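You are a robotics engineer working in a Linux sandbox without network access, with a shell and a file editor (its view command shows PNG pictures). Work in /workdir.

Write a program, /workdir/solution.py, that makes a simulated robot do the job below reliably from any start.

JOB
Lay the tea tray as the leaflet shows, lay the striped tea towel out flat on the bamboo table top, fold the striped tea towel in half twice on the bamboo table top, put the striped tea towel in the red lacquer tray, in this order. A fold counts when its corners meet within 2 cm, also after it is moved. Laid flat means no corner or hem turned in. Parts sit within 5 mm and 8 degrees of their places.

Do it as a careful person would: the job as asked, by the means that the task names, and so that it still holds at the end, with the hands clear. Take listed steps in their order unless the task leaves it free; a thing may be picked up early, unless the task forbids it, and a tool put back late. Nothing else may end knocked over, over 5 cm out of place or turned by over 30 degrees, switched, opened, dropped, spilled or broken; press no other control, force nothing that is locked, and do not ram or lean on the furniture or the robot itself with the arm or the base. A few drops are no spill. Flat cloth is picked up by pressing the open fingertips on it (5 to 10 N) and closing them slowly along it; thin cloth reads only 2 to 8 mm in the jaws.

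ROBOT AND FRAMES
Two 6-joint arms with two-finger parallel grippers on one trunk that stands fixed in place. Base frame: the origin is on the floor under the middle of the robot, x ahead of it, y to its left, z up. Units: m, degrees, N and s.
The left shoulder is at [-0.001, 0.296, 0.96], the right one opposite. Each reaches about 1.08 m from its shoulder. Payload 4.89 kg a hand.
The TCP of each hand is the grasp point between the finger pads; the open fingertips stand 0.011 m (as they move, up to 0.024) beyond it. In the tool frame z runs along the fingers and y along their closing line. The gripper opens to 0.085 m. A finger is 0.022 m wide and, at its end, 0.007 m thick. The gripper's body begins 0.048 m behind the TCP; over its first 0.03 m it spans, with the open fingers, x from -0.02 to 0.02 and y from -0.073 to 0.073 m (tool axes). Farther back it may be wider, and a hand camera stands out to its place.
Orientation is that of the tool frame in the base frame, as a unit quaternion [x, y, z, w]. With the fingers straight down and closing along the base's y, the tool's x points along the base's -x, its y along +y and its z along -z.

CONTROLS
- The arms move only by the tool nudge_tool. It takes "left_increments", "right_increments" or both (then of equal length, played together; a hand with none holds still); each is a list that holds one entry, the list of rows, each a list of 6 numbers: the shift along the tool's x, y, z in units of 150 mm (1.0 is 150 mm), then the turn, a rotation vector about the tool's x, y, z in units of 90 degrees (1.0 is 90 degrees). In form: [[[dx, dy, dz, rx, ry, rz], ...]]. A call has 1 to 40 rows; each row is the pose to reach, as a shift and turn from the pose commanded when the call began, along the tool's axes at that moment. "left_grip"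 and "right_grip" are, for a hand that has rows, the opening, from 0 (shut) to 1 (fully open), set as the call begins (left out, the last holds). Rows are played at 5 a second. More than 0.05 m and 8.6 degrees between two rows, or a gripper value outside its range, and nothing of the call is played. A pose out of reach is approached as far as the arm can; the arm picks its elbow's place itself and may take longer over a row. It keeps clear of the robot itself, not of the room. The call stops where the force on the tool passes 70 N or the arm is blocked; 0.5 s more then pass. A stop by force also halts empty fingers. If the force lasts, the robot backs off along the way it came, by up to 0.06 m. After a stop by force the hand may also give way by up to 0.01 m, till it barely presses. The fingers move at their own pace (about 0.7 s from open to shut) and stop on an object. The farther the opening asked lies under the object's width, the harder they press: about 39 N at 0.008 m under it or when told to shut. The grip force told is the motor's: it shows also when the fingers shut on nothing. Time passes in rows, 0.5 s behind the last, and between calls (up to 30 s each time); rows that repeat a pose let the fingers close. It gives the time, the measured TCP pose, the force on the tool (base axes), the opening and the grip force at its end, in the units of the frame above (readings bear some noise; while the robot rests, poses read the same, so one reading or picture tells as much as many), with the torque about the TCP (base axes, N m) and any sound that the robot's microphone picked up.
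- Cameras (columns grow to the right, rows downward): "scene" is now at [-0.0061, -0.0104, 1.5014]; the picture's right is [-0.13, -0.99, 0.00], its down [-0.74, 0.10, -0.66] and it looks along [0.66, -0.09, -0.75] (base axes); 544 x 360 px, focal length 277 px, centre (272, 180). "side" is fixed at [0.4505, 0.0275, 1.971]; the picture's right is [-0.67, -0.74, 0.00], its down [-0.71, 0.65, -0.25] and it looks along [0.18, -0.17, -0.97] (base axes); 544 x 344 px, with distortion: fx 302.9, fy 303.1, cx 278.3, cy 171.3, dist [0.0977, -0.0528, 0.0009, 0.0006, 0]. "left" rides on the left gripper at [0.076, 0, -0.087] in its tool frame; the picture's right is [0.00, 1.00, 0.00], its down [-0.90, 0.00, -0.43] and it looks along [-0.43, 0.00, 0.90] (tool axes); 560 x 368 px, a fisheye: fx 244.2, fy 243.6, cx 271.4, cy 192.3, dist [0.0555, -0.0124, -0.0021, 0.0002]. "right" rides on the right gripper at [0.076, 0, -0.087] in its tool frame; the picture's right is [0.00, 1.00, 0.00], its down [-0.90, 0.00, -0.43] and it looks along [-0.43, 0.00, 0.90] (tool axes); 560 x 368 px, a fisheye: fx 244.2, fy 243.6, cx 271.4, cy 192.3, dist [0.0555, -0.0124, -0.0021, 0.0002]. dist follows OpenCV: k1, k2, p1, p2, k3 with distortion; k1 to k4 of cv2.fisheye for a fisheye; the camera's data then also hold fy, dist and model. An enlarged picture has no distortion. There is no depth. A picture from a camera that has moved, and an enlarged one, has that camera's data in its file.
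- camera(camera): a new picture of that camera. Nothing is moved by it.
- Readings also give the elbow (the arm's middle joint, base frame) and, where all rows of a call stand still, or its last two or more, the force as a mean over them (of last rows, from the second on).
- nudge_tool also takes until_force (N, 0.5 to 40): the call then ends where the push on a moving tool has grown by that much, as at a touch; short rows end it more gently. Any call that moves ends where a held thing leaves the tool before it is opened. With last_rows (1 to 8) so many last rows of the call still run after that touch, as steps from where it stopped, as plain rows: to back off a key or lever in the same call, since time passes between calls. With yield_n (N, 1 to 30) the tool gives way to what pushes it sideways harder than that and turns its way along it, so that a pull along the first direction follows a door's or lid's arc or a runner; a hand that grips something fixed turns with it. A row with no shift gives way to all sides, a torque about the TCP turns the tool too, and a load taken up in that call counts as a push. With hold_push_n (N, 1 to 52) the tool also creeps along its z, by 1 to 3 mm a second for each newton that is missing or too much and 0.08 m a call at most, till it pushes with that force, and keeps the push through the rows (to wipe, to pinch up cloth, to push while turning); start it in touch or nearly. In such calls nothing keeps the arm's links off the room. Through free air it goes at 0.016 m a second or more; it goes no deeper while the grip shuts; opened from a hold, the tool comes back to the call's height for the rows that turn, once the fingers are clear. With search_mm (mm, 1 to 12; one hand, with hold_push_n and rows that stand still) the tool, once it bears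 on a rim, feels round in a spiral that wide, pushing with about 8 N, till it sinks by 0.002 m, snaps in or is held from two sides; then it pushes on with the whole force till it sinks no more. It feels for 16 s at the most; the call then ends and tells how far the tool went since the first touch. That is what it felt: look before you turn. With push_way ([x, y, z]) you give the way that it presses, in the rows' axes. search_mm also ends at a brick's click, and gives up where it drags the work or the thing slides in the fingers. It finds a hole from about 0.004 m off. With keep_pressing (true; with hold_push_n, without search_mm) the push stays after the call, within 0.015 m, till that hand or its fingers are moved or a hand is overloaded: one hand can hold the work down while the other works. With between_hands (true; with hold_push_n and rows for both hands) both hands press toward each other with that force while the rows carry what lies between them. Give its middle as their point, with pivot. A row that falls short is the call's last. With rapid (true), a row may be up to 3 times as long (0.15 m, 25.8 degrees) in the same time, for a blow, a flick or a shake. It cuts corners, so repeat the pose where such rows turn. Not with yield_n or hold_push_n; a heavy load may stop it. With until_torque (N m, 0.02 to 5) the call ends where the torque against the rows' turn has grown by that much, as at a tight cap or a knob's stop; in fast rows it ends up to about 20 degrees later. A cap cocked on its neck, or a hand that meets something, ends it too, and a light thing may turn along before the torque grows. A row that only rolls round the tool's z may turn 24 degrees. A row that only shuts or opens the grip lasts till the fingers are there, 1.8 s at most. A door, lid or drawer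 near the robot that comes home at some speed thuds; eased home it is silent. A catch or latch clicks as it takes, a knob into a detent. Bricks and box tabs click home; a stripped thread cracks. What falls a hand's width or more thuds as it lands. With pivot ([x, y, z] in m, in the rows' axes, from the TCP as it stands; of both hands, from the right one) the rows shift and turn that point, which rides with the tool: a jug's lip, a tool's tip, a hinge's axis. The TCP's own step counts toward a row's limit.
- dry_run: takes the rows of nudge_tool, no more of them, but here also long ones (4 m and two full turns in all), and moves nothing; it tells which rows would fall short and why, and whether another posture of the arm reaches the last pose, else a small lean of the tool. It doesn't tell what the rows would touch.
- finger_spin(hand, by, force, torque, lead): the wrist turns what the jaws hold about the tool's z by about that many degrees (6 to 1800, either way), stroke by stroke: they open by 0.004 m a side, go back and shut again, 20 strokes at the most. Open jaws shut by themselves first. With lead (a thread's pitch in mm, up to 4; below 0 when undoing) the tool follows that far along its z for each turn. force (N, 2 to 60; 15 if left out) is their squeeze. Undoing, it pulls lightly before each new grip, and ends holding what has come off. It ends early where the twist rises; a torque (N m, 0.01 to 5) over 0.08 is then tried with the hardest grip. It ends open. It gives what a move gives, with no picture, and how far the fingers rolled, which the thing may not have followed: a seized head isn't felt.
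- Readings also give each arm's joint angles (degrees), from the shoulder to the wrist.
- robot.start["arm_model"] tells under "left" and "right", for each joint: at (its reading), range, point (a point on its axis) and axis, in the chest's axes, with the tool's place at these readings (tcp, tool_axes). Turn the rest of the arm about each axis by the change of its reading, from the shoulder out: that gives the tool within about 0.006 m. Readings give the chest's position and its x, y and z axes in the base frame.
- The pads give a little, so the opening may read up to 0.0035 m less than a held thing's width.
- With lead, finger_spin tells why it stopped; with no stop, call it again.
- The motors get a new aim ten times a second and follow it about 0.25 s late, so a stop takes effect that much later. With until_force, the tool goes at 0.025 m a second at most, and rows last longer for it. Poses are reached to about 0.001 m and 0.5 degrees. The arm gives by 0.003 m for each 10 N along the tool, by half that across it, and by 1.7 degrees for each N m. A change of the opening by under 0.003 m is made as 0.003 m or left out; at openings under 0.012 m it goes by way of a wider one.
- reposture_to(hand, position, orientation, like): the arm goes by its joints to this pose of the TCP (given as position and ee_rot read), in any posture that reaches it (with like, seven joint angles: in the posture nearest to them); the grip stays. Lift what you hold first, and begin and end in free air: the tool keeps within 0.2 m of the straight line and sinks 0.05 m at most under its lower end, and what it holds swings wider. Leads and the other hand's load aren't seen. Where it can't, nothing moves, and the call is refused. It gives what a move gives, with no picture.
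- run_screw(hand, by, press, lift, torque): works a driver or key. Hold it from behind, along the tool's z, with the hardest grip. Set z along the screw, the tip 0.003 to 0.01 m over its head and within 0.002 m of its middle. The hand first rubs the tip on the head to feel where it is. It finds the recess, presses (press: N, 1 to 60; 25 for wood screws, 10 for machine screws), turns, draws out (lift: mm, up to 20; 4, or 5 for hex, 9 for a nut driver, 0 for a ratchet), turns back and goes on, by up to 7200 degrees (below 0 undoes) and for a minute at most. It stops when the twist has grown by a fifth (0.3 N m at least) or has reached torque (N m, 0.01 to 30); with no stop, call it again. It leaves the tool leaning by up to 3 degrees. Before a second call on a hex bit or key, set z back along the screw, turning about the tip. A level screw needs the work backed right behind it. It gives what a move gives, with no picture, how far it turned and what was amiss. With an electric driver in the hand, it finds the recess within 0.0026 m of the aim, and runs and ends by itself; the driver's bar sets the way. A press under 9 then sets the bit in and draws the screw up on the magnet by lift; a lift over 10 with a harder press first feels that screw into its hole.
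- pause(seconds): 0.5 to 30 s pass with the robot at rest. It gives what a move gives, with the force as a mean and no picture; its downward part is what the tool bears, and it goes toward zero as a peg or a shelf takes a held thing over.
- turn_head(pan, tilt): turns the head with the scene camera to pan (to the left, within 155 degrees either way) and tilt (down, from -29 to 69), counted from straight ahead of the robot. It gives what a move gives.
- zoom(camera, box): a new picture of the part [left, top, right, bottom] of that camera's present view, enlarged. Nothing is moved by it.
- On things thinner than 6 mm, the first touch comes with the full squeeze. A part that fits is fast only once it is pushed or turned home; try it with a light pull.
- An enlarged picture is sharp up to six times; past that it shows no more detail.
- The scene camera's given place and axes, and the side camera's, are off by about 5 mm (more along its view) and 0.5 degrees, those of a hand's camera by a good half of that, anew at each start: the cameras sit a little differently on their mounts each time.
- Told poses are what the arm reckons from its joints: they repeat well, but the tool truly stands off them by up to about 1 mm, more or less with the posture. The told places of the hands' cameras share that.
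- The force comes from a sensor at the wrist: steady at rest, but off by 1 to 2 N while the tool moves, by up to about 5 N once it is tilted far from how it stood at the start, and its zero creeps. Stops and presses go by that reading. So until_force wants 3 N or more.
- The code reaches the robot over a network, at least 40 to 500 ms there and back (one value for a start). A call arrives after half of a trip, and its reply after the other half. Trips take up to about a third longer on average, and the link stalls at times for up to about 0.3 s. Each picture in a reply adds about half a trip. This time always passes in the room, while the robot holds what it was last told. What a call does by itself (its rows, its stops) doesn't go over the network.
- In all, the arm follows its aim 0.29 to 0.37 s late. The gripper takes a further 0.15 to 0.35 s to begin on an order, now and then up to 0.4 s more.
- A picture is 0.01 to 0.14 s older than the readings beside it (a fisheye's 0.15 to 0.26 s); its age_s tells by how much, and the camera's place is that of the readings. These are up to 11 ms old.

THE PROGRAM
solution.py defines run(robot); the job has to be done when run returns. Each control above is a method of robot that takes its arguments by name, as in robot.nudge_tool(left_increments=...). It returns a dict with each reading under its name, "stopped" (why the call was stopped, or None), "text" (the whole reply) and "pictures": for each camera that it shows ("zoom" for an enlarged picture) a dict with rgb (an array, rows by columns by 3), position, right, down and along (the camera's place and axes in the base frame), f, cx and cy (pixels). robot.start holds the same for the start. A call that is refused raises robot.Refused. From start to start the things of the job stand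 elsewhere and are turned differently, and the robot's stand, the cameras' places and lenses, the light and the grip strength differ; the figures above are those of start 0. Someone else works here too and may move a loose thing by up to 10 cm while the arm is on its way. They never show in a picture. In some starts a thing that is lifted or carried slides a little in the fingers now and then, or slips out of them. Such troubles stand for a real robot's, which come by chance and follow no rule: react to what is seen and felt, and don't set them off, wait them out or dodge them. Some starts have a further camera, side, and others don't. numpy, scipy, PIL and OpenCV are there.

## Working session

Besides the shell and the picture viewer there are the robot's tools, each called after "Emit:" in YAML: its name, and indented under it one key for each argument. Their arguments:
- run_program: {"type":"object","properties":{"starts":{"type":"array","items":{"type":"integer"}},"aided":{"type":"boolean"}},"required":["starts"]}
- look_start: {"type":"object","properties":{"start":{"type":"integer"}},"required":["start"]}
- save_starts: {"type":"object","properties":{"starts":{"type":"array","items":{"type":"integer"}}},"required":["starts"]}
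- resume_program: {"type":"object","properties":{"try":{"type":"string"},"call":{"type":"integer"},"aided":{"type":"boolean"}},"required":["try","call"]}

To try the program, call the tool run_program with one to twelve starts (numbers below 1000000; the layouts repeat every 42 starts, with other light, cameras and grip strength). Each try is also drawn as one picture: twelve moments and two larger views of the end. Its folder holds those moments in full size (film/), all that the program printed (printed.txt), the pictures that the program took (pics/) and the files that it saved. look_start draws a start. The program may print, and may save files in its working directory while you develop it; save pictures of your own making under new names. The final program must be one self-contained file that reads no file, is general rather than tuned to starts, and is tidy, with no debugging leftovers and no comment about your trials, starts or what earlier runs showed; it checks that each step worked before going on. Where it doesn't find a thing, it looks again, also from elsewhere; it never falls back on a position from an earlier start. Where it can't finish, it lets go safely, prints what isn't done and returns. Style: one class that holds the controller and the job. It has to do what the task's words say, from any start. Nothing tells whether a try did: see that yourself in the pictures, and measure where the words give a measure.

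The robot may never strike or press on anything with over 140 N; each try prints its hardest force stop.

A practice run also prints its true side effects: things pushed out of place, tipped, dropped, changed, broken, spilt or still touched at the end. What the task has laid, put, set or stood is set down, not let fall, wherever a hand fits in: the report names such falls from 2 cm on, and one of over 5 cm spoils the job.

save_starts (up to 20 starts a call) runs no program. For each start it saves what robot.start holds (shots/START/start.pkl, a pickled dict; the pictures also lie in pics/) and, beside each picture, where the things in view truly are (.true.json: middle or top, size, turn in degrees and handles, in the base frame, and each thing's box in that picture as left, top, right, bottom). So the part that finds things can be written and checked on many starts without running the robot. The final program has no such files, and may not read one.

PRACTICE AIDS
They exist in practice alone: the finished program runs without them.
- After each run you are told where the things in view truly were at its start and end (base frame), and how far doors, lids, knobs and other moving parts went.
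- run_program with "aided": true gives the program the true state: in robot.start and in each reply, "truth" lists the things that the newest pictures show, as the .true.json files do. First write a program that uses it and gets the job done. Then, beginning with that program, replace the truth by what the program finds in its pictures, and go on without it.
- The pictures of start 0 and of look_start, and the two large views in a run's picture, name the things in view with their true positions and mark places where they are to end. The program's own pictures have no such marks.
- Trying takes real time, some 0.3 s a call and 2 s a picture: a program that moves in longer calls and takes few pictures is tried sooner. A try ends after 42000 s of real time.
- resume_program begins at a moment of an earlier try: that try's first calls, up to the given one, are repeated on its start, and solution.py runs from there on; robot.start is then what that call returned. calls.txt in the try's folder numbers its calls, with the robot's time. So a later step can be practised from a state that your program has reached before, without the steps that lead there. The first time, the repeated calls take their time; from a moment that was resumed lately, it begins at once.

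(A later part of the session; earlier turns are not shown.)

View /workdir/view/m.jpg

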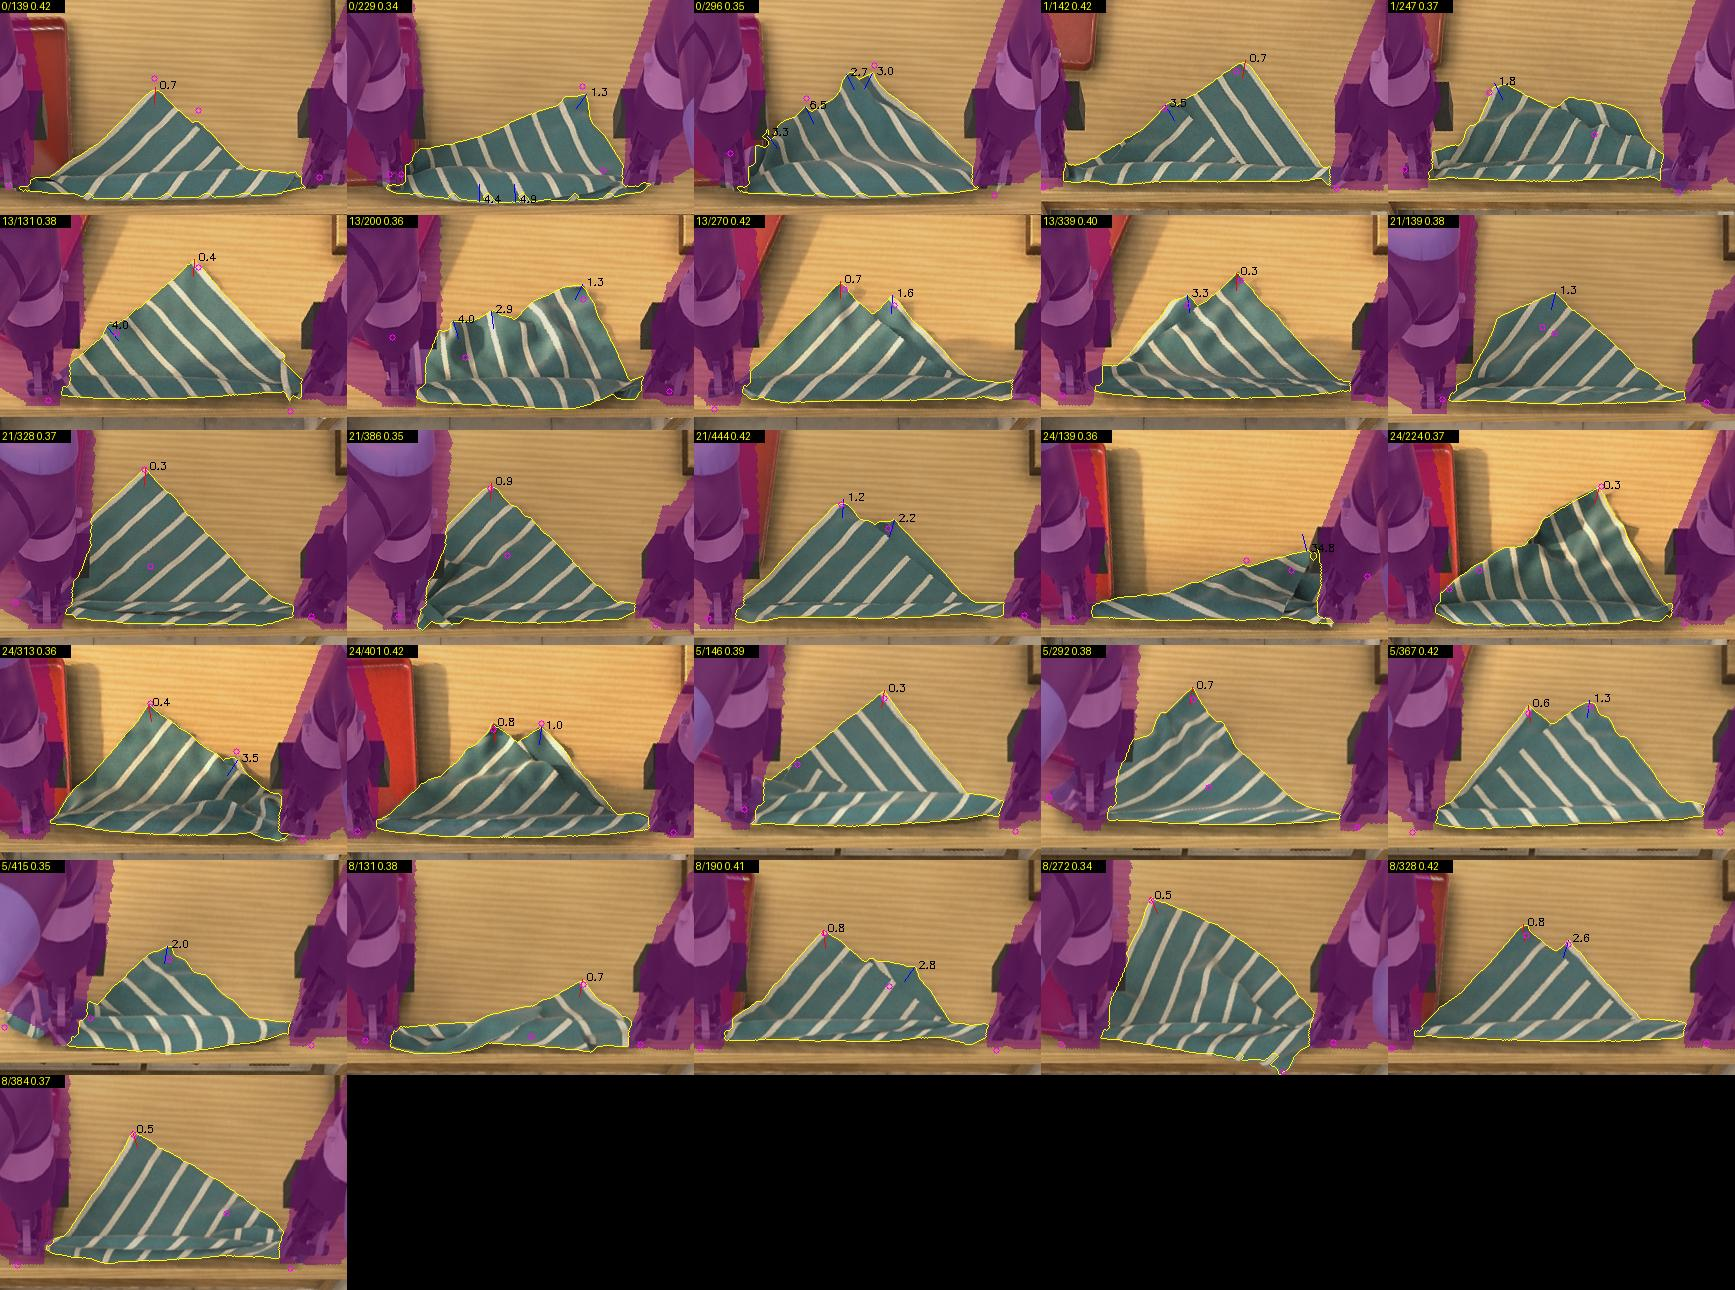

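```bash
cd /workdir && ls src dev runs && wc -l src/*
```

```text
dev:
arm.py
base.py
blob.py
cl0.py
debug.py
e1.py
e2.py
e3.py
e4.py
e5.py
e6.py
e7.py
e8.py
last.sh
lk.py
mk.sh
montage.py
st2.txt
sum.py
sv.py
sv2.py
t1.py
t10.py
t11.py
t12.py
t2.py
t3.py
t4.py
t5.py
t6.py
t7.py
t8.py
t9.py
util.py

runs:
003_start2
004_start2
005_start2
006_start10
006_start27
006_start5
007_start2
007_start27
007_start5
008_start2
009_start2
010_start2
011_start2
012_start0
012_start1
012_start13
012_start17
012_start21
012_start24
012_start5
012_start8

src:
00_head.py
10_geom.py
20_vision.py
25_teavision.py
30_clothvision.py
40_ctrl.py
50_tea.py
60_cloth.py
   45 src/00_head.py
  127 src/10_geom.py
  143 src/20_vision.py
  157 src/25_teavision.py
  103 src/30_clothvision.py
  156 src/40_ctrl.py
  262 src/50_tea.py
  296 src/60_cloth.py
 1289 total
```

```bash
cd /workdir && cat src/00_head.py src/10_geom.py src/20_vision.py
```

```text
"""Lay the tea tray, then spread the tea towel, fold it twice and put it in the red tray."""
import cv2
import numpy as np
from scipy import ndimage, optimize
from scipy.spatial.transform import Rotation

X, Y, Z = np.eye(3)
HANDS = ("left", "right")
OTHER = {"left": "right", "right": "left"}
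SIDE = {"left": 1, "right": -1}
OPEN = 0.085
JOINT_MARGIN = np.array([3, 3, 18, 3, 3, 3])
TABLE = 0.74
LINK_RADII = np.array([0.07, 0.063, 0.055, 0.05])
WALL_MARGIN = 0.012

# The tea set. The tray's axes: x along its length toward the cups, y to the left of that.
TRAY_HALF, TRAY_TOP, RECESS_FLOOR = np.array([0.1125, 0.07]), 0.023, 0.018
RECESSES = np.array([(-0.0565, 0.0), (0.0495, -0.026), (0.018, 0.0335), (0.0805, 0.0335)])
RECESS_RADII = (0.0268, 0.0165, 0.0165, 0.0165)
# ring: radius and height of the edge that a part is measured by; grip: width and height of the
# place where it is held; low: how far down on it the fingers come.
PARTS = {
    "teapot": {"radius": 0.033, "height": 0.055, "ring": (0.0206, 0.055), "grip": (0.066, 0.030), "low": 0.013},
    "lid": {"radius": 0.0245, "height": 0.028, "ring": (0.0248, 0.007), "grip": (0.0146, 0.025), "low": 0.015},
    "cup": {"radius": 0.025, "height": 0.033, "ring": (0.0251, 0.033), "grip": (0.049, 0.032), "low": 0.013},
}
# Spout and handle as chains of balls: distance from the pot's axis, height, radius.
SPOUT = np.array([(32, 24, 6.5), (47, 30, 5.2), (56, 50, 3.5)]) / 1000
HANDLE = np.array([(-30, 41, 3.7), (-46, 44, 3.7), (-54, 39, 3.7), (-55, 28, 3.7),
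                   (-50, 21, 3.7), (-33, 18, 3.7)]) / 1000
LID_SEAT = 0.048
MAP_STEP = 0.0025
TRAVEL = TABLE + 0.15
GRIP_PLAY = 0.015
HOVER = 0.018
LEFT_REST = np.array([0.5, 0.25, 1.05, 0, 0, 0])

# The towel: length and width, the opening that pinches it and how far inside a corner that is done.
TOWEL = np.array([0.355, 0.298])
PINCH, INSET = 0.042, 0.028
VIEW_STEP = 0.0015
RED_TRAY, RED_FLOOR, RED_RIM = np.array([0.245, 0.215]), 0.004, 0.018
# Yaw and tilt of two hands that work close beside each other.
ABREAST = {"left": (-90, 20), "right": (90, 10)}


def vec(*parts):
    return np.hstack(parts).astype(float)


def norm(v):
    return np.linalg.norm(v, axis=-1)


def unit(v):
    return np.asarray(v, float) / max(norm(v), 1e-9)


def heading(v):
    return np.degrees(np.arctan2(v[1], v[0]))


def towards(degrees):
    return np.stack([np.cos(np.radians(degrees)), np.sin(np.radians(degrees))], -1)


def wrap(degrees, period=360.0):
    return (degrees + period / 2) % period - period / 2


def rot(axis, degrees):
    return cv2.Rodrigues(unit(axis) * np.radians(degrees))[0]


def rotvec(R):
    return Rotation.from_matrix(R).as_rotvec()


def pose(position, yaw=0.0, lean=(0.0, 0.0)):
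    """A hand's pose: TCP, turn about the vertical, and the level way (degrees) the fingertips swing."""
    return vec(position, yaw, lean)


def axes(p):
    """The tool's axes at a pose."""
    swing = cv2.Rodrigues(np.radians([p[5], -p[4], 0.0]))[0]
    return swing @ rot(Z, p[3]) @ np.diag([-1.0, 1.0, -1.0])


def pose_of(position, R):
    lean = unit(R[:2, 2]) * np.degrees(np.arccos(np.clip(-R[2, 2], -1, 1)))
    turn = axes(pose(position, 0.0, lean)).T @ R
    return pose(position, -heading(turn[:2, 0]), lean)


def arm_chain(model, chest):
    """The moving joints of an arm, in the base frame."""
    keep = [i for i, a in enumerate(model["axis"]) if norm(a) > 0.5]
    return {"keep": keep, "at": np.array(model["at"])[keep], "range": np.array(model["range"])[keep],
            "point": np.array(model["point"])[keep] + chest, "axis": [unit(model["axis"][i]) for i in keep],
            "tcp": np.array(model["tcp"]) + chest, "axes": np.array(model["tool_axes"]).T}


def forward(arm, joints):
    """TCP, tool axes, joint points and joint axes of an arm."""
    R, t, points, ways = np.eye(3), np.zeros(3), [], []
    for p, a, angle in zip(arm["point"], arm["axis"], np.radians(joints - arm["at"])):
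        points.append(R @ p + t)
        ways.append(R @ a)
        turn = cv2.Rodrigues(a * angle)[0]
        t, R = t + R @ (p - turn @ p), R @ turn
    return R @ arm["tcp"] + t, R @ arm["axes"], np.array(points), np.array(ways)


def inverse(arm, p, joints):
    """Joint angles for a pose, well inside their ranges and near the given ones, or None."""
    R, low, high = axes(p), arm["range"][:, 0] + JOINT_MARGIN, arm["range"][:, 1] - 3
    for _ in range(30):
        tcp, now, points, ways = forward(arm, joints)
        error = vec(p[:3] - tcp, 0.3 * cv2.Rodrigues(R @ now.T)[0].ravel())
        if norm(error) < 5e-4:
            return joints
        J = np.vstack([np.cross(ways, tcp - points).T, 0.3 * ways.T])
        step = np.degrees(np.linalg.solve(J.T @ J + 1e-4 * np.eye(6), J.T @ error))
        joints = np.clip(joints + step * min(1, 30 / np.abs(step).max()), low, high)
    return None


def fingertip(opening):
    """How far the fingertips stand beyond the TCP."""
    return np.sqrt(0.055 ** 2 - (opening / 2 - 0.006) ** 2) - 0.030


def tip_pose(spot, yaw, lean, opening):
    """The pose at which the fingertips have their lowest edge at a spot."""
    p = pose(spot, yaw, lean)
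    R = axes(p)
    p[:3] += np.abs(R[2, :2]) @ (0.011, opening / 2 + 0.007) * Z - fingertip(opening) * R[:, 2]
    return p


def laying_track(end, way, length, drag):
    """Fingertip places that lay hanging cloth out behind them, so that its hem trails from the first touch."""
    share = np.array([0, 0.1, 0.25, 0.45, 0.65, 0.85, 1])
    height = np.array([1.02, 0.95, 0.83, 0.62, 0.36, 0.1, 0]) * length
    return end + np.outer((share - 1) * (length + drag), way) + np.outer(height, Z)


def finger_sections(opening):
    """Cross-sections (z, half width, inner y, outer y) of a finger, from its tip back."""
    tip, y = fingertip(opening), opening / 2
    return [(tip, 0.011, y, y + 0.007), (tip - 0.037, 0.0135, y, y + 0.017),
            (tip - 0.05, 0.018, y, y + 0.03), (-0.078, 0.02, 0.035, 0.073)]


def hand_hull(opening):
    """Points on the outside of the gripper and its camera, in the tool's axes."""
    sections = np.array(finger_sections(opening))
    sections = np.vstack([np.linspace(a, b, 4) for a, b in zip(sections, sections[1:])])
    fingers = [(a * x, side * y, z) for z, x, *ys in sections for y in ys for a in (-1, 0, 1) for side in (-1, 1)]
    body = [(*0.04 * towards(a), z) for a in range(0, 360, 45) for z in (-0.08, -0.12)]
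    camera = [(0.076 + x, y, -0.095 + z) for x in (-0.02, 0.03) for y in (-0.025, 0, 0.025) for z in (-0.025, 0.02)]
    return np.array(fingers + body + camera)


def arm_balls(arm, joints):
    """The forearm and the wrist as balls: rows of x, y, z and radius."""
    tcp, R, points, _ = forward(arm, joints)
    chain = [*points[2:5], tcp - 0.242 * R[:, 2], tcp - 0.12 * R[:, 2]]
    balls = np.vstack([np.linspace(a + 0.02 * unit(a - b), b, 10) for a, b in zip(chain, chain[1:])])
    return np.c_[balls, np.full(len(balls), 0.05)]


def project(pic, points):
    """Pixels at which a picture shows points of the base frame."""
    d = np.asarray(points, float) - pic["position"]
    x, y, z = d @ pic["right"], d @ pic["down"], d @ pic["along"]
    if pic.get("model") == "fisheye":
        r = np.maximum(np.hypot(x, y), 1e-9)
        t = np.minimum(np.arctan2(r, z), 1.5)
        scale = t * (1 + sum(k * t ** (2 * i + 2) for i, k in enumerate(pic["dist"]))) / r
    else:
        scale = 1 / np.maximum(z, 1e-3)
    return np.stack([pic["cx"] + pic["f"] * x * scale,
                     pic["cy"] + pic.get("fy", pic["f"]) * y * scale], -1) - 0.5


def finger_blocks(opening):
    """The fingers and the palm as convex blocks of points, in the tool's axes."""
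    sections = finger_sections(opening)
    blocks = [[(a * (x + 0.001), side * y, z + 0.002) for z, x, y0, y1 in pair
               for a in (-1, 1) for y in (y0 - 0.003, y1 + 0.004)]
              for side in (-1, 1) for pair in zip(sections, sections[1:])]
    blocks.append([(x, y, z) for x in (-0.032, 0.034) for y in (-0.04, 0.04) for z in (-0.056, -0.08)])
    return np.array(blocks)


def unhidden(pic, blocks):
    """Mask of the pixels that show the room and not one of the convex blocks."""
    mask = np.ones(pic["rgb"].shape[:2], np.uint8)
    if pic.get("model") == "fisheye":
        mask = cv2.circle(mask * 0, (int(pic["cx"]), int(pic["cy"])), int(1.08 * pic["f"]), 1, -1)
    for block in blocks:
        pixels = np.clip(project(pic, block), -1e4, 1e4)
        cv2.fillConvexPoly(mask, cv2.convexHull(pixels.astype(np.int32)), 0)
    return mask


def wood_colour(rgb, mask):
    """The bamboo's colour in a picture: the reference for all other colours in it."""
    c = rgb[::3, ::3][mask[::3, ::3] > 0].astype(np.float32) + 1
    r, g, b = c.T
    wood = (r > 70) & (g / r > 0.6) & (g / r < 0.95) & (b / g < 0.8)
    return np.median(c[wood] if wood.sum() > 50 else c, axis=0)


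def sample(pic, points):
    """Colours (as multiples of the bamboo's) at a 2-D array of points, and which of them are in view."""
    uv = np.clip(project(pic, points), -1e4, 1e4).astype(np.float32)
    seen = cv2.remap(pic["mask"], uv, None, cv2.INTER_NEAREST) > 0
    return cv2.remap(pic["tone"], uv, None, cv2.INTER_LINEAR, borderMode=cv2.BORDER_REPLICATE), seen


def grid(centre, half, step, z):
    """A level grid of points; its first index runs along x, its second along y."""
    hx, hy = (np.round(np.broadcast_to(half, 2) / step)).astype(int)
    x, y = np.mgrid[-hx:hx + 1, -hy:hy + 1] * step
    return np.stack([x + centre[0], y + centre[1], np.full(x.shape, z)], -1)


def remounted(pic, mount):
    """The picture with its camera shifted (m) and turned (rad) in the camera's own axes."""
    C = np.stack([pic["right"], pic["down"], pic["along"]], 1)
    right, below, along = (C @ cv2.Rodrigues(mount[3:])[0]).T
    return {**pic, "position": pic["position"] + C @ mount[:3], "right": right, "down": below, "along": along}


def hues(tone):
    """How much greener than red, and how much bluer than green, a colour is than the bamboo."""
    light = np.log(tone + 0.02)
    return light[..., 1] - light[..., 0], light[..., 2] - light[..., 1]


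def clay_share(tone):
    green, blue = hues(tone)
    return np.clip((0.5 * blue - green) / 0.22, 0, 1)


def materials(tone):
    green, blue = hues(tone)
    return {"wood": (np.abs(green) < 0.09) & (blue + green < 0.22) & (blue < 0.16),
            "pale": (green > 0.09) & (green < 0.3) & (blue + green > 0.26),
            "teal": (green > 0.31) & (blue > 0.2),
            "clay": (0.5 * blue - green > 0.12) & (green < -0.04),
            "red": green < -0.2}


def disc(radius):
    n = int(np.ceil(radius))
    return (np.hypot(*np.mgrid[-n:n + 1, -n:n + 1]) <= radius).astype(np.uint8)


def grown(mask, radius):
    change = cv2.dilate if radius > 0 else cv2.erode
    return change(mask.astype(np.uint8), disc(abs(radius))) > 0


def largest(mask, weight=None):
    """The connected part of a mask with the most pixels, or the most weight."""
    labels, count = ndimage.label(mask)
    sums = np.bincount(labels[mask if weight is None else mask & weight], minlength=count + 1)
    return (labels == sums.argmax()) & mask


def round_spots(mask, points, radius, least, allowed=True):
    """Middles of the round patches of that radius in a mask, the clearest first."""
    step = points[1, 0, 0] - points[0, 0, 0]
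    kernels = [disc(r / step).astype(np.float32) for r in (0.9 * radius, radius + 0.004, radius + 0.011)]
    inner, near, far = (cv2.filter2D(mask.astype(np.float32), -1, k) for k in kernels)
    score = (inner / kernels[0].sum() - 0.8 * (far - near) / (kernels[2].sum() - kernels[1].sum())) * allowed
    spots = []
    while score.max() > least:
        spots.append(points.reshape(-1, 3)[score.argmax()])
        score[norm(points - spots[-1]) < 1.7 * radius] = 0
    return spots


def fit_ring(pic, guess, radius, shade, reach=0.012):
    """Finds a level ring across which shade(colour) rises outward: its middle and its radius, or None."""
    step = 0.0005
    points = grid(guess, radius + reach + 0.003, step, guess[2])
    tone, seen = sample(pic, points)
    slopes = np.array(np.gradient(cv2.GaussianBlur(shade(tone), (0, 0), 1.2))) * seen
    slopes /= np.hypot(*slopes) + np.percentile(np.hypot(*slopes), 90) + 1e-6
    n = int(radius / step) + 5
    way = np.mgrid[-n:n + 1, -n:n + 1] * step / radius
    band = np.exp(-((np.hypot(*way) - 1) * radius / 0.0008) ** 2)
    votes = sum(cv2.filter2D(s, -1, w * band) for s, w in zip(slopes, way))
    centre = points.reshape(-1, 3)[np.argmax(np.where(norm(points - guess) < reach, votes, -np.inf))]

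    rays, radii = towards(np.arange(0, 360, 3)), radius + np.arange(-0.003, 0.003, 0.0001)
    tone, seen = sample(pic, centre + radii[:, None] * np.c_[rays, np.zeros(len(rays))][:, None])
    rise = ndimage.gaussian_filter(shade(tone), (0.7, 3), order=(0, 1), mode=("wrap", "nearest"))
    usable = seen.all(1) & (rise.max(1) > 0.25 * np.percentile(rise.max(1), 80))
    if usable.mean() < 0.35:
        return None
    A, found = np.c_[rays, np.ones(len(rays))][usable], radii[rise.argmax(1)][usable]
    fit = vec(0, 0, np.median(found))
    for width in (0.001, 0.0006, 0.0004, 0.0003, 0.0003):
        weight = 1 / (1 + ((found - A @ fit) / width) ** 2)
        fit = np.linalg.lstsq(A * weight[:, None], found * weight, rcond=None)[0]
    if np.sum(np.abs(found - A @ fit) < 0.0005) < max(0.3 * len(rays), 0.55 * seen.all(1).sum()):
        return None
    return centre + vec(fit[:2], 0), fit[2]
```

```bash
cd /workdir && cat src/30_clothvision.py src/40_ctrl.py
```

```text
def towel_view(pic, centre, half, front):
    """The table from above: its points, and which of them are towel, teal cloth, and in view."""
    points = grid(centre, half, VIEW_STEP, TABLE + 0.002)
    tone, seen = sample(pic, points)
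    made = materials(tone)
    teal = grown(grown(made["teal"] & seen & (tone[..., 0] < 0.75), -1), 1)
    green, blue = hues(tone)
    other = (green > 0.08) & (blue + green > 0.22) & seen & (points[..., 0] > front)
    cloth = grown(grown(teal | other & grown(teal, 11), 2), -2)
    cloth = grown(grown(ndimage.binary_fill_holes(cloth), -1), 1)
    return {"points": points, "towel": largest(cloth, teal), "teal": teal, "seen": seen}


def outline(view):
    """The towel's outline in even steps, anticlockwise, and where it is the towel's own edge."""
    contours, _ = cv2.findContours(view["towel"].astype(np.uint8), cv2.RETR_EXTERNAL, cv2.CHAIN_APPROX_NONE)
    if not contours or len(contours[0]) < 60:
        return np.zeros((0, 2)), np.zeros(0, bool)
    j, i = contours[0][:, 0].T
    line = ndimage.gaussian_filter1d(view["points"][i, j, :2], 1.0, axis=0, mode="wrap")
    own = ndimage.binary_erosion(view["seen"], iterations=3)[i, j]
    along = vec(0, np.cumsum(norm(np.diff(line, axis=0))))
    even = np.arange(0, along[-1], VIEW_STEP)
    return np.stack([np.interp(even, along, c) for c in line.T], 1), np.interp(even, along, own) > 0.5


def stripe_heading(view, centre, radius):
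    """Which way the stripes run about a point, and how well (0 to 1) they agree on it."""
    inside = grown(view["towel"], -3) & (norm(view["points"][..., :2] - centre[:2]) < radius)
    gx, gy = np.gradient(cv2.GaussianBlur(view["teal"].astype(np.float32), (0, 0), 1.5))
    across = ((gx + 1j * gy) ** 2)[inside]
    return np.angle(across.sum(), deg=True) / 2 + 90, abs(across.sum()) / (np.abs(across).sum() + 0.1)


def find_tips(view):
    """The points of the outline as (tip, inward way, flaw); a true corner lying flat has a flaw under 1."""
    line, own = outline(view)
    before, after = (np.roll(line, k, axis=0) - line for k in (14, -14))
    angles = (heading(before.T) - heading(after.T)) % 360
    tips = []
    for i in np.flatnonzero((angles < 135) & (angles == ndimage.minimum_filter1d(angles, 21, mode="wrap"))):
        arms = [(i + side * np.arange(3, 26)) % len(line) for side in (-1, 1)]
        if not own[i] or own[np.hstack(arms)].mean() < 0.7:
            continue
        fits = [np.polyfit(np.arange(23), line[arm], 1) for arm in arms]
        (a, p), (b, q) = [(unit(slope), start) for slope, start in fits]
        bent = max(norm(np.c_[np.arange(23), np.ones(23)] @ fit - line[arm]).max() for fit, arm in zip(fits, arms))
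        meeting = p + a * np.linalg.lstsq(np.c_[a, -b], q - p, rcond=None)[0][0]
        blunt, inward = norm(meeting - line[i]), unit(a + b)
        stripes, _ = stripe_heading(view, line[i] + 0.035 * inward, 0.035)
        askew = abs(wrap(stripes - heading(inward) - 45, 90))
        flaws = (abs((heading(a) - heading(b)) % 360 - 90) / 20, bent / 0.003, blunt / 0.008, askew / 20)
        tips.append((meeting if blunt < 0.006 else line[i], inward, norm(flaws)))
    return tips


def fit_sheet(view):
    """The four corners of the towel as it lies (near right, far right, far left, near left), and the
    largest distance between its outline and the straight sides."""
    line, own = outline(view)
    if len(line) == 0 or own.mean() < 0.9:
        return None
    box = cv2.boxPoints(cv2.minAreaRect(line.astype(np.float32))).astype(float)
    corners = box[np.argsort(heading((box - box.mean(0)).T))]
    for _ in range(2):
        sides = []
        nearest = side_distances(line, corners).argmin(0)
        for k in range(4):
            if np.sum(nearest == k) < 10:
                return None
            sides.append(cv2.fitLine(1000 * line[nearest == k], cv2.DIST_HUBER, 0, 0.01, 0.001).reshape(2, 2))
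        corners = np.array([p + a * np.linalg.lstsq(np.c_[a, -b], q - p, rcond=None)[0][0]
                            for (a, p), (b, q) in zip(np.roll(sides, 1, axis=0), sides)]) / 1000
    return corners, max(side_distances(line, corners).min(0).max(), norm(line - corners[:, None]).min(1).max())


def lies_as(view, size, tolerance):
    """The towel's corners if it covers a neat rectangle of that size (along x, along y), else None."""
    corners, uneven = fit_sheet(view) or (np.zeros((4, 2)), np.inf)
    sides = norm(np.roll(corners, -1, axis=0) - corners)
    return corners if uneven < 0.009 and np.abs(sides - np.tile(size, 2)).max() < tolerance else None


def side_distances(points, corners):
    sides = (np.roll(corners, -1, axis=0) - corners)[:, None]
    offsets = points - corners[:, None]
    share = np.clip((offsets * sides).sum(-1) / (sides ** 2).sum(-1), 0, 1)
    return norm(offsets - share[..., None] * sides)


def find_red_tray(pic, centre):
    """The red tray's middle and the heading of its length, or None."""
    points = grid(centre, 0.35, VIEW_STEP, TABLE + RED_RIM)
    tone, seen = sample(pic, points)
    red = largest(grown(grown(grown(materials(tone)["red"] & seen, 3), -6), 3))
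    if red.sum() < 0.5 * RED_TRAY.prod() / VIEW_STEP ** 2:
        return None
    middle, size, angle = cv2.minAreaRect(points[red][:, :2].astype(np.float32))
    if np.abs(np.sort(size)[::-1] - RED_TRAY).max() > 0.015:
        return None
    return np.array(middle), wrap(angle + 90 * (size[0] < size[1]), 180)


class TeaJob:
    """The controller and the job. A step that can't be done raises RuntimeError."""

    def __init__(self, robot):
        self.robot = robot
        self.first = self.now = robot.start
        chest = np.array(robot.start["chest position"])
        self.arm = {h: arm_chain(robot.start["arm_model"][h], chest) for h in HANDS}
        self.mount = {h: np.zeros(6) for h in HANDS}
        self.wall = None
        self.front = None
        self.back = None
        self.tray = None
        self.seated = []
        self.red_tray = None
        self.lane = None

    # ---------------------------------------------------------------- moving

    def call(self, name, **arguments):
        reply = getattr(self.robot, name)(**arguments)
        if "left_position" in reply:
            self.now = reply
        return reply

    def frame(self, hand):
        return np.array(self.now[hand + "_position"]), Rotation.from_quat(self.now[hand + "_ee_rot"]).as_matrix()

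    def at(self, hand):
        return pose_of(*self.frame(hand))

    def tip(self, hand):
        tcp, R = self.frame(hand)
        return tcp + fingertip(self.opening(hand)) * R[:, 2]

    def opening(self, hand):
        return self.now[hand + "_gripper_width"]

    def joints(self, hand):
        return np.array(self.now[hand + "_joint angles"])[self.arm[hand]["keep"]]

    def wall_room(self, hand, p, opening=OPEN):
        """How far arm and hand stay from the wall at a pose; None if it is out of reach."""
        arm = self.arm[hand]
        seed = arm["at"].copy()
        seed[-1] += np.sign(arm["axis"][-1][2]) * (p[3] - pose_of(arm["tcp"], arm["axes"])[3])
        joints = inverse(arm, p, seed)
        if joints is None:
            return None
        if self.wall is None:
            return np.inf
        links = forward(arm, joints)[2][2:, 1] - LINK_RADII
        return min(links.min(), (p[:3] + hand_hull(opening) @ axes(p).T)[:, 1].min()) - self.wall

    def possible(self, hand, p, opening=OPEN, margin=WALL_MARGIN):
        room = self.wall_room(hand, p, opening)
        return room is not None and room >= margin

    def leaned(self, hand, spot, yaw=0.0, lean=(0.0, 0.0), opening=OPEN):
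        """A pose with the fingertips at a spot, leaning as little more as reach and wall require."""
        outward = unit(spot[:2] - self.arm[hand]["point"][0][:2])
        more = [d * way for d in range(5, 61, 5) for way in (outward, -Y[:2], unit(outward - Y[:2]), -outward)]
        for extra in [np.zeros(2)] + more:
            p = tip_pose(spot, yaw, lean + extra, opening)
            if self.possible(hand, p, opening):
                return p
        raise RuntimeError(f"the {hand} hand can't reach {np.round(spot, 2)}")

    def move(self, paths, speed=0.22, turn=38.0, grip=None, hold=0, **options):
        """Leads one or both hands through lists of poses; tells why they were stopped, or None."""
        knots = {h: np.vstack([self.at(h), path]) for h, path in paths.items()}
        seconds = 1e-3
        for k in knots.values():
            d = np.diff(k, axis=0)
            swing = np.hypot(d[:, 3], norm(d[:, 4:])) + 0.3 * np.minimum(np.abs(d[:, 3]), norm(d[:, 4:]))
            seconds = np.maximum(seconds, np.maximum(norm(d[:, :3]) / speed, swing / turn))
        times = vec(0, np.cumsum(seconds))
        count = int(np.ceil(times[-1] * 5))
        steps = np.ones(1) if times[-1] < 0.1 else vec(0.5, np.ones(count - 1), 0.5)
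        moments = np.cumsum(vec(steps, np.zeros(hold))) / steps.sum() * times[-1]
        rows = {h: np.stack([np.interp(moments, times, c) for c in k.T], 1) for h, k in knots.items()}
        return self.play(rows, grip, **options)

    def play(self, rows, grip=None, **options):
        for hand, poses in rows.items():
            limit = min(0.002, (self.wall_room(hand, self.at(hand), self.opening(hand)) or 0) - 0.002)
            rooms = [self.wall_room(hand, p, self.opening(hand)) for p in poses[::-3]]
            if any(room is not None and room < limit for room in rooms):
                raise RuntimeError(f"the {hand} arm's way leads into the wall")
        count = len(next(iter(rows.values())))
        for part in np.array_split(np.arange(count), int(np.ceil(count / 40))):
            arguments = dict(options)
            for hand, poses in rows.items():
                tcp, R = self.frame(hand)
                arguments[hand + "_increments"] = [[
                    vec((p[:3] - tcp) @ R / 0.15, rotvec(R.T @ axes(p)) / (np.pi / 2)).tolist() for p in poses[part]]]
                if grip is not None:
                    arguments[hand + "_grip"] = float(np.clip(grip / OPEN, 0, 1))
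            stopped = self.call("nudge_tool", **arguments)["stopped"]
            if stopped:
                return stopped
        return None

    def go(self, hand, *path, **how):
        return self.move({hand: path}, **how)

    def shifted(self, hand, by):
        return self.at(hand) + vec(by, 0, 0, 0)

    def set_grip(self, hands, opening, **how):
        return self.move({h: [self.at(h)] for h in hands}, grip=opening, **how)

    # ---------------------------------------------------------------- looking

    def look(self, hand, at=None, radius=None):
        """A picture from a hand's camera; with a point and a radius, an enlarged one of that spot."""
        tcp, R = self.frame(hand)
        if at is None:
            pic = self.call("camera", camera=hand)["pictures"][hand]
        else:
            pic = self.call("zoom", camera=hand, box=self.zoom_box(hand, at, radius))["pictures"]["zoom"]
        pic = remounted(pic, self.mount[hand])
        ahead = [b for b in self.arm_blocks(OTHER[hand]) if ((b - pic["position"]) @ pic["along"]).min() > 0.02]
        pic["mask"] = unhidden(pic, [*(tcp + finger_blocks(self.opening(hand)) @ R.T), *ahead])
        pic["tone"] = (pic["rgb"].astype(np.float32) + 1) / wood_colour(pic["rgb"], pic["mask"])
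        return pic

    def look_ahead(self, at, radius):
        """An enlarged picture of a spot from the head's camera."""
        wide = self.first["pictures"]["scene"]
        size = np.array(wide["rgb"].shape[1::-1])
        half = wide["f"] * radius / norm(at - wide["position"])
        middle = np.clip(project(wide, at), half, size - half)
        pic = self.call("zoom", camera="scene", box=[int(v) for v in vec(middle - half, middle + half)])["pictures"]["zoom"]
        ahead = [b for h in HANDS for b in self.arm_blocks(h) if ((b - pic["position"]) @ pic["along"]).min() > 0.02]
        pic["mask"] = unhidden(pic, ahead)
        pic["tone"] = (pic["rgb"].astype(np.float32) + 1) / wood_colour(pic["rgb"], pic["mask"])
        return pic

    def arm_blocks(self, hand):
        tcp, R = self.frame(hand)
        hull = hand_hull(self.opening(hand))
        ball = [vec(np.cos(up) * towards(a), np.sin(up)) for a in range(0, 360, 45) for up in (-1, 0, 1)]
        return [*(tcp + finger_blocks(self.opening(hand)) @ R.T), tcp + hull[hull[:, 2] < -0.069] @ R.T,
                *(b[:3] + 1.1 * b[3] * np.array(ball) for b in arm_balls(self.arm[hand], self.joints(hand)))]

    def zoom_box(self, hand, at, radius):
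        first, (tcp, R) = self.first, self.frame(hand)
        wide = first["pictures"][hand]
        spot = first[hand + "_position"] + Rotation.from_quat(first[hand + "_ee_rot"]).apply((at - tcp) @ R)
        size = np.array(wide["rgb"].shape[1::-1])
        half = np.clip(wide["f"] * np.arctan(radius / norm(spot - wide["position"])), 35, size[1] / 2)
        middle = np.clip(project(wide, spot), half, size - half)
        return [int(v) for v in vec(middle - half, middle + half)]
```

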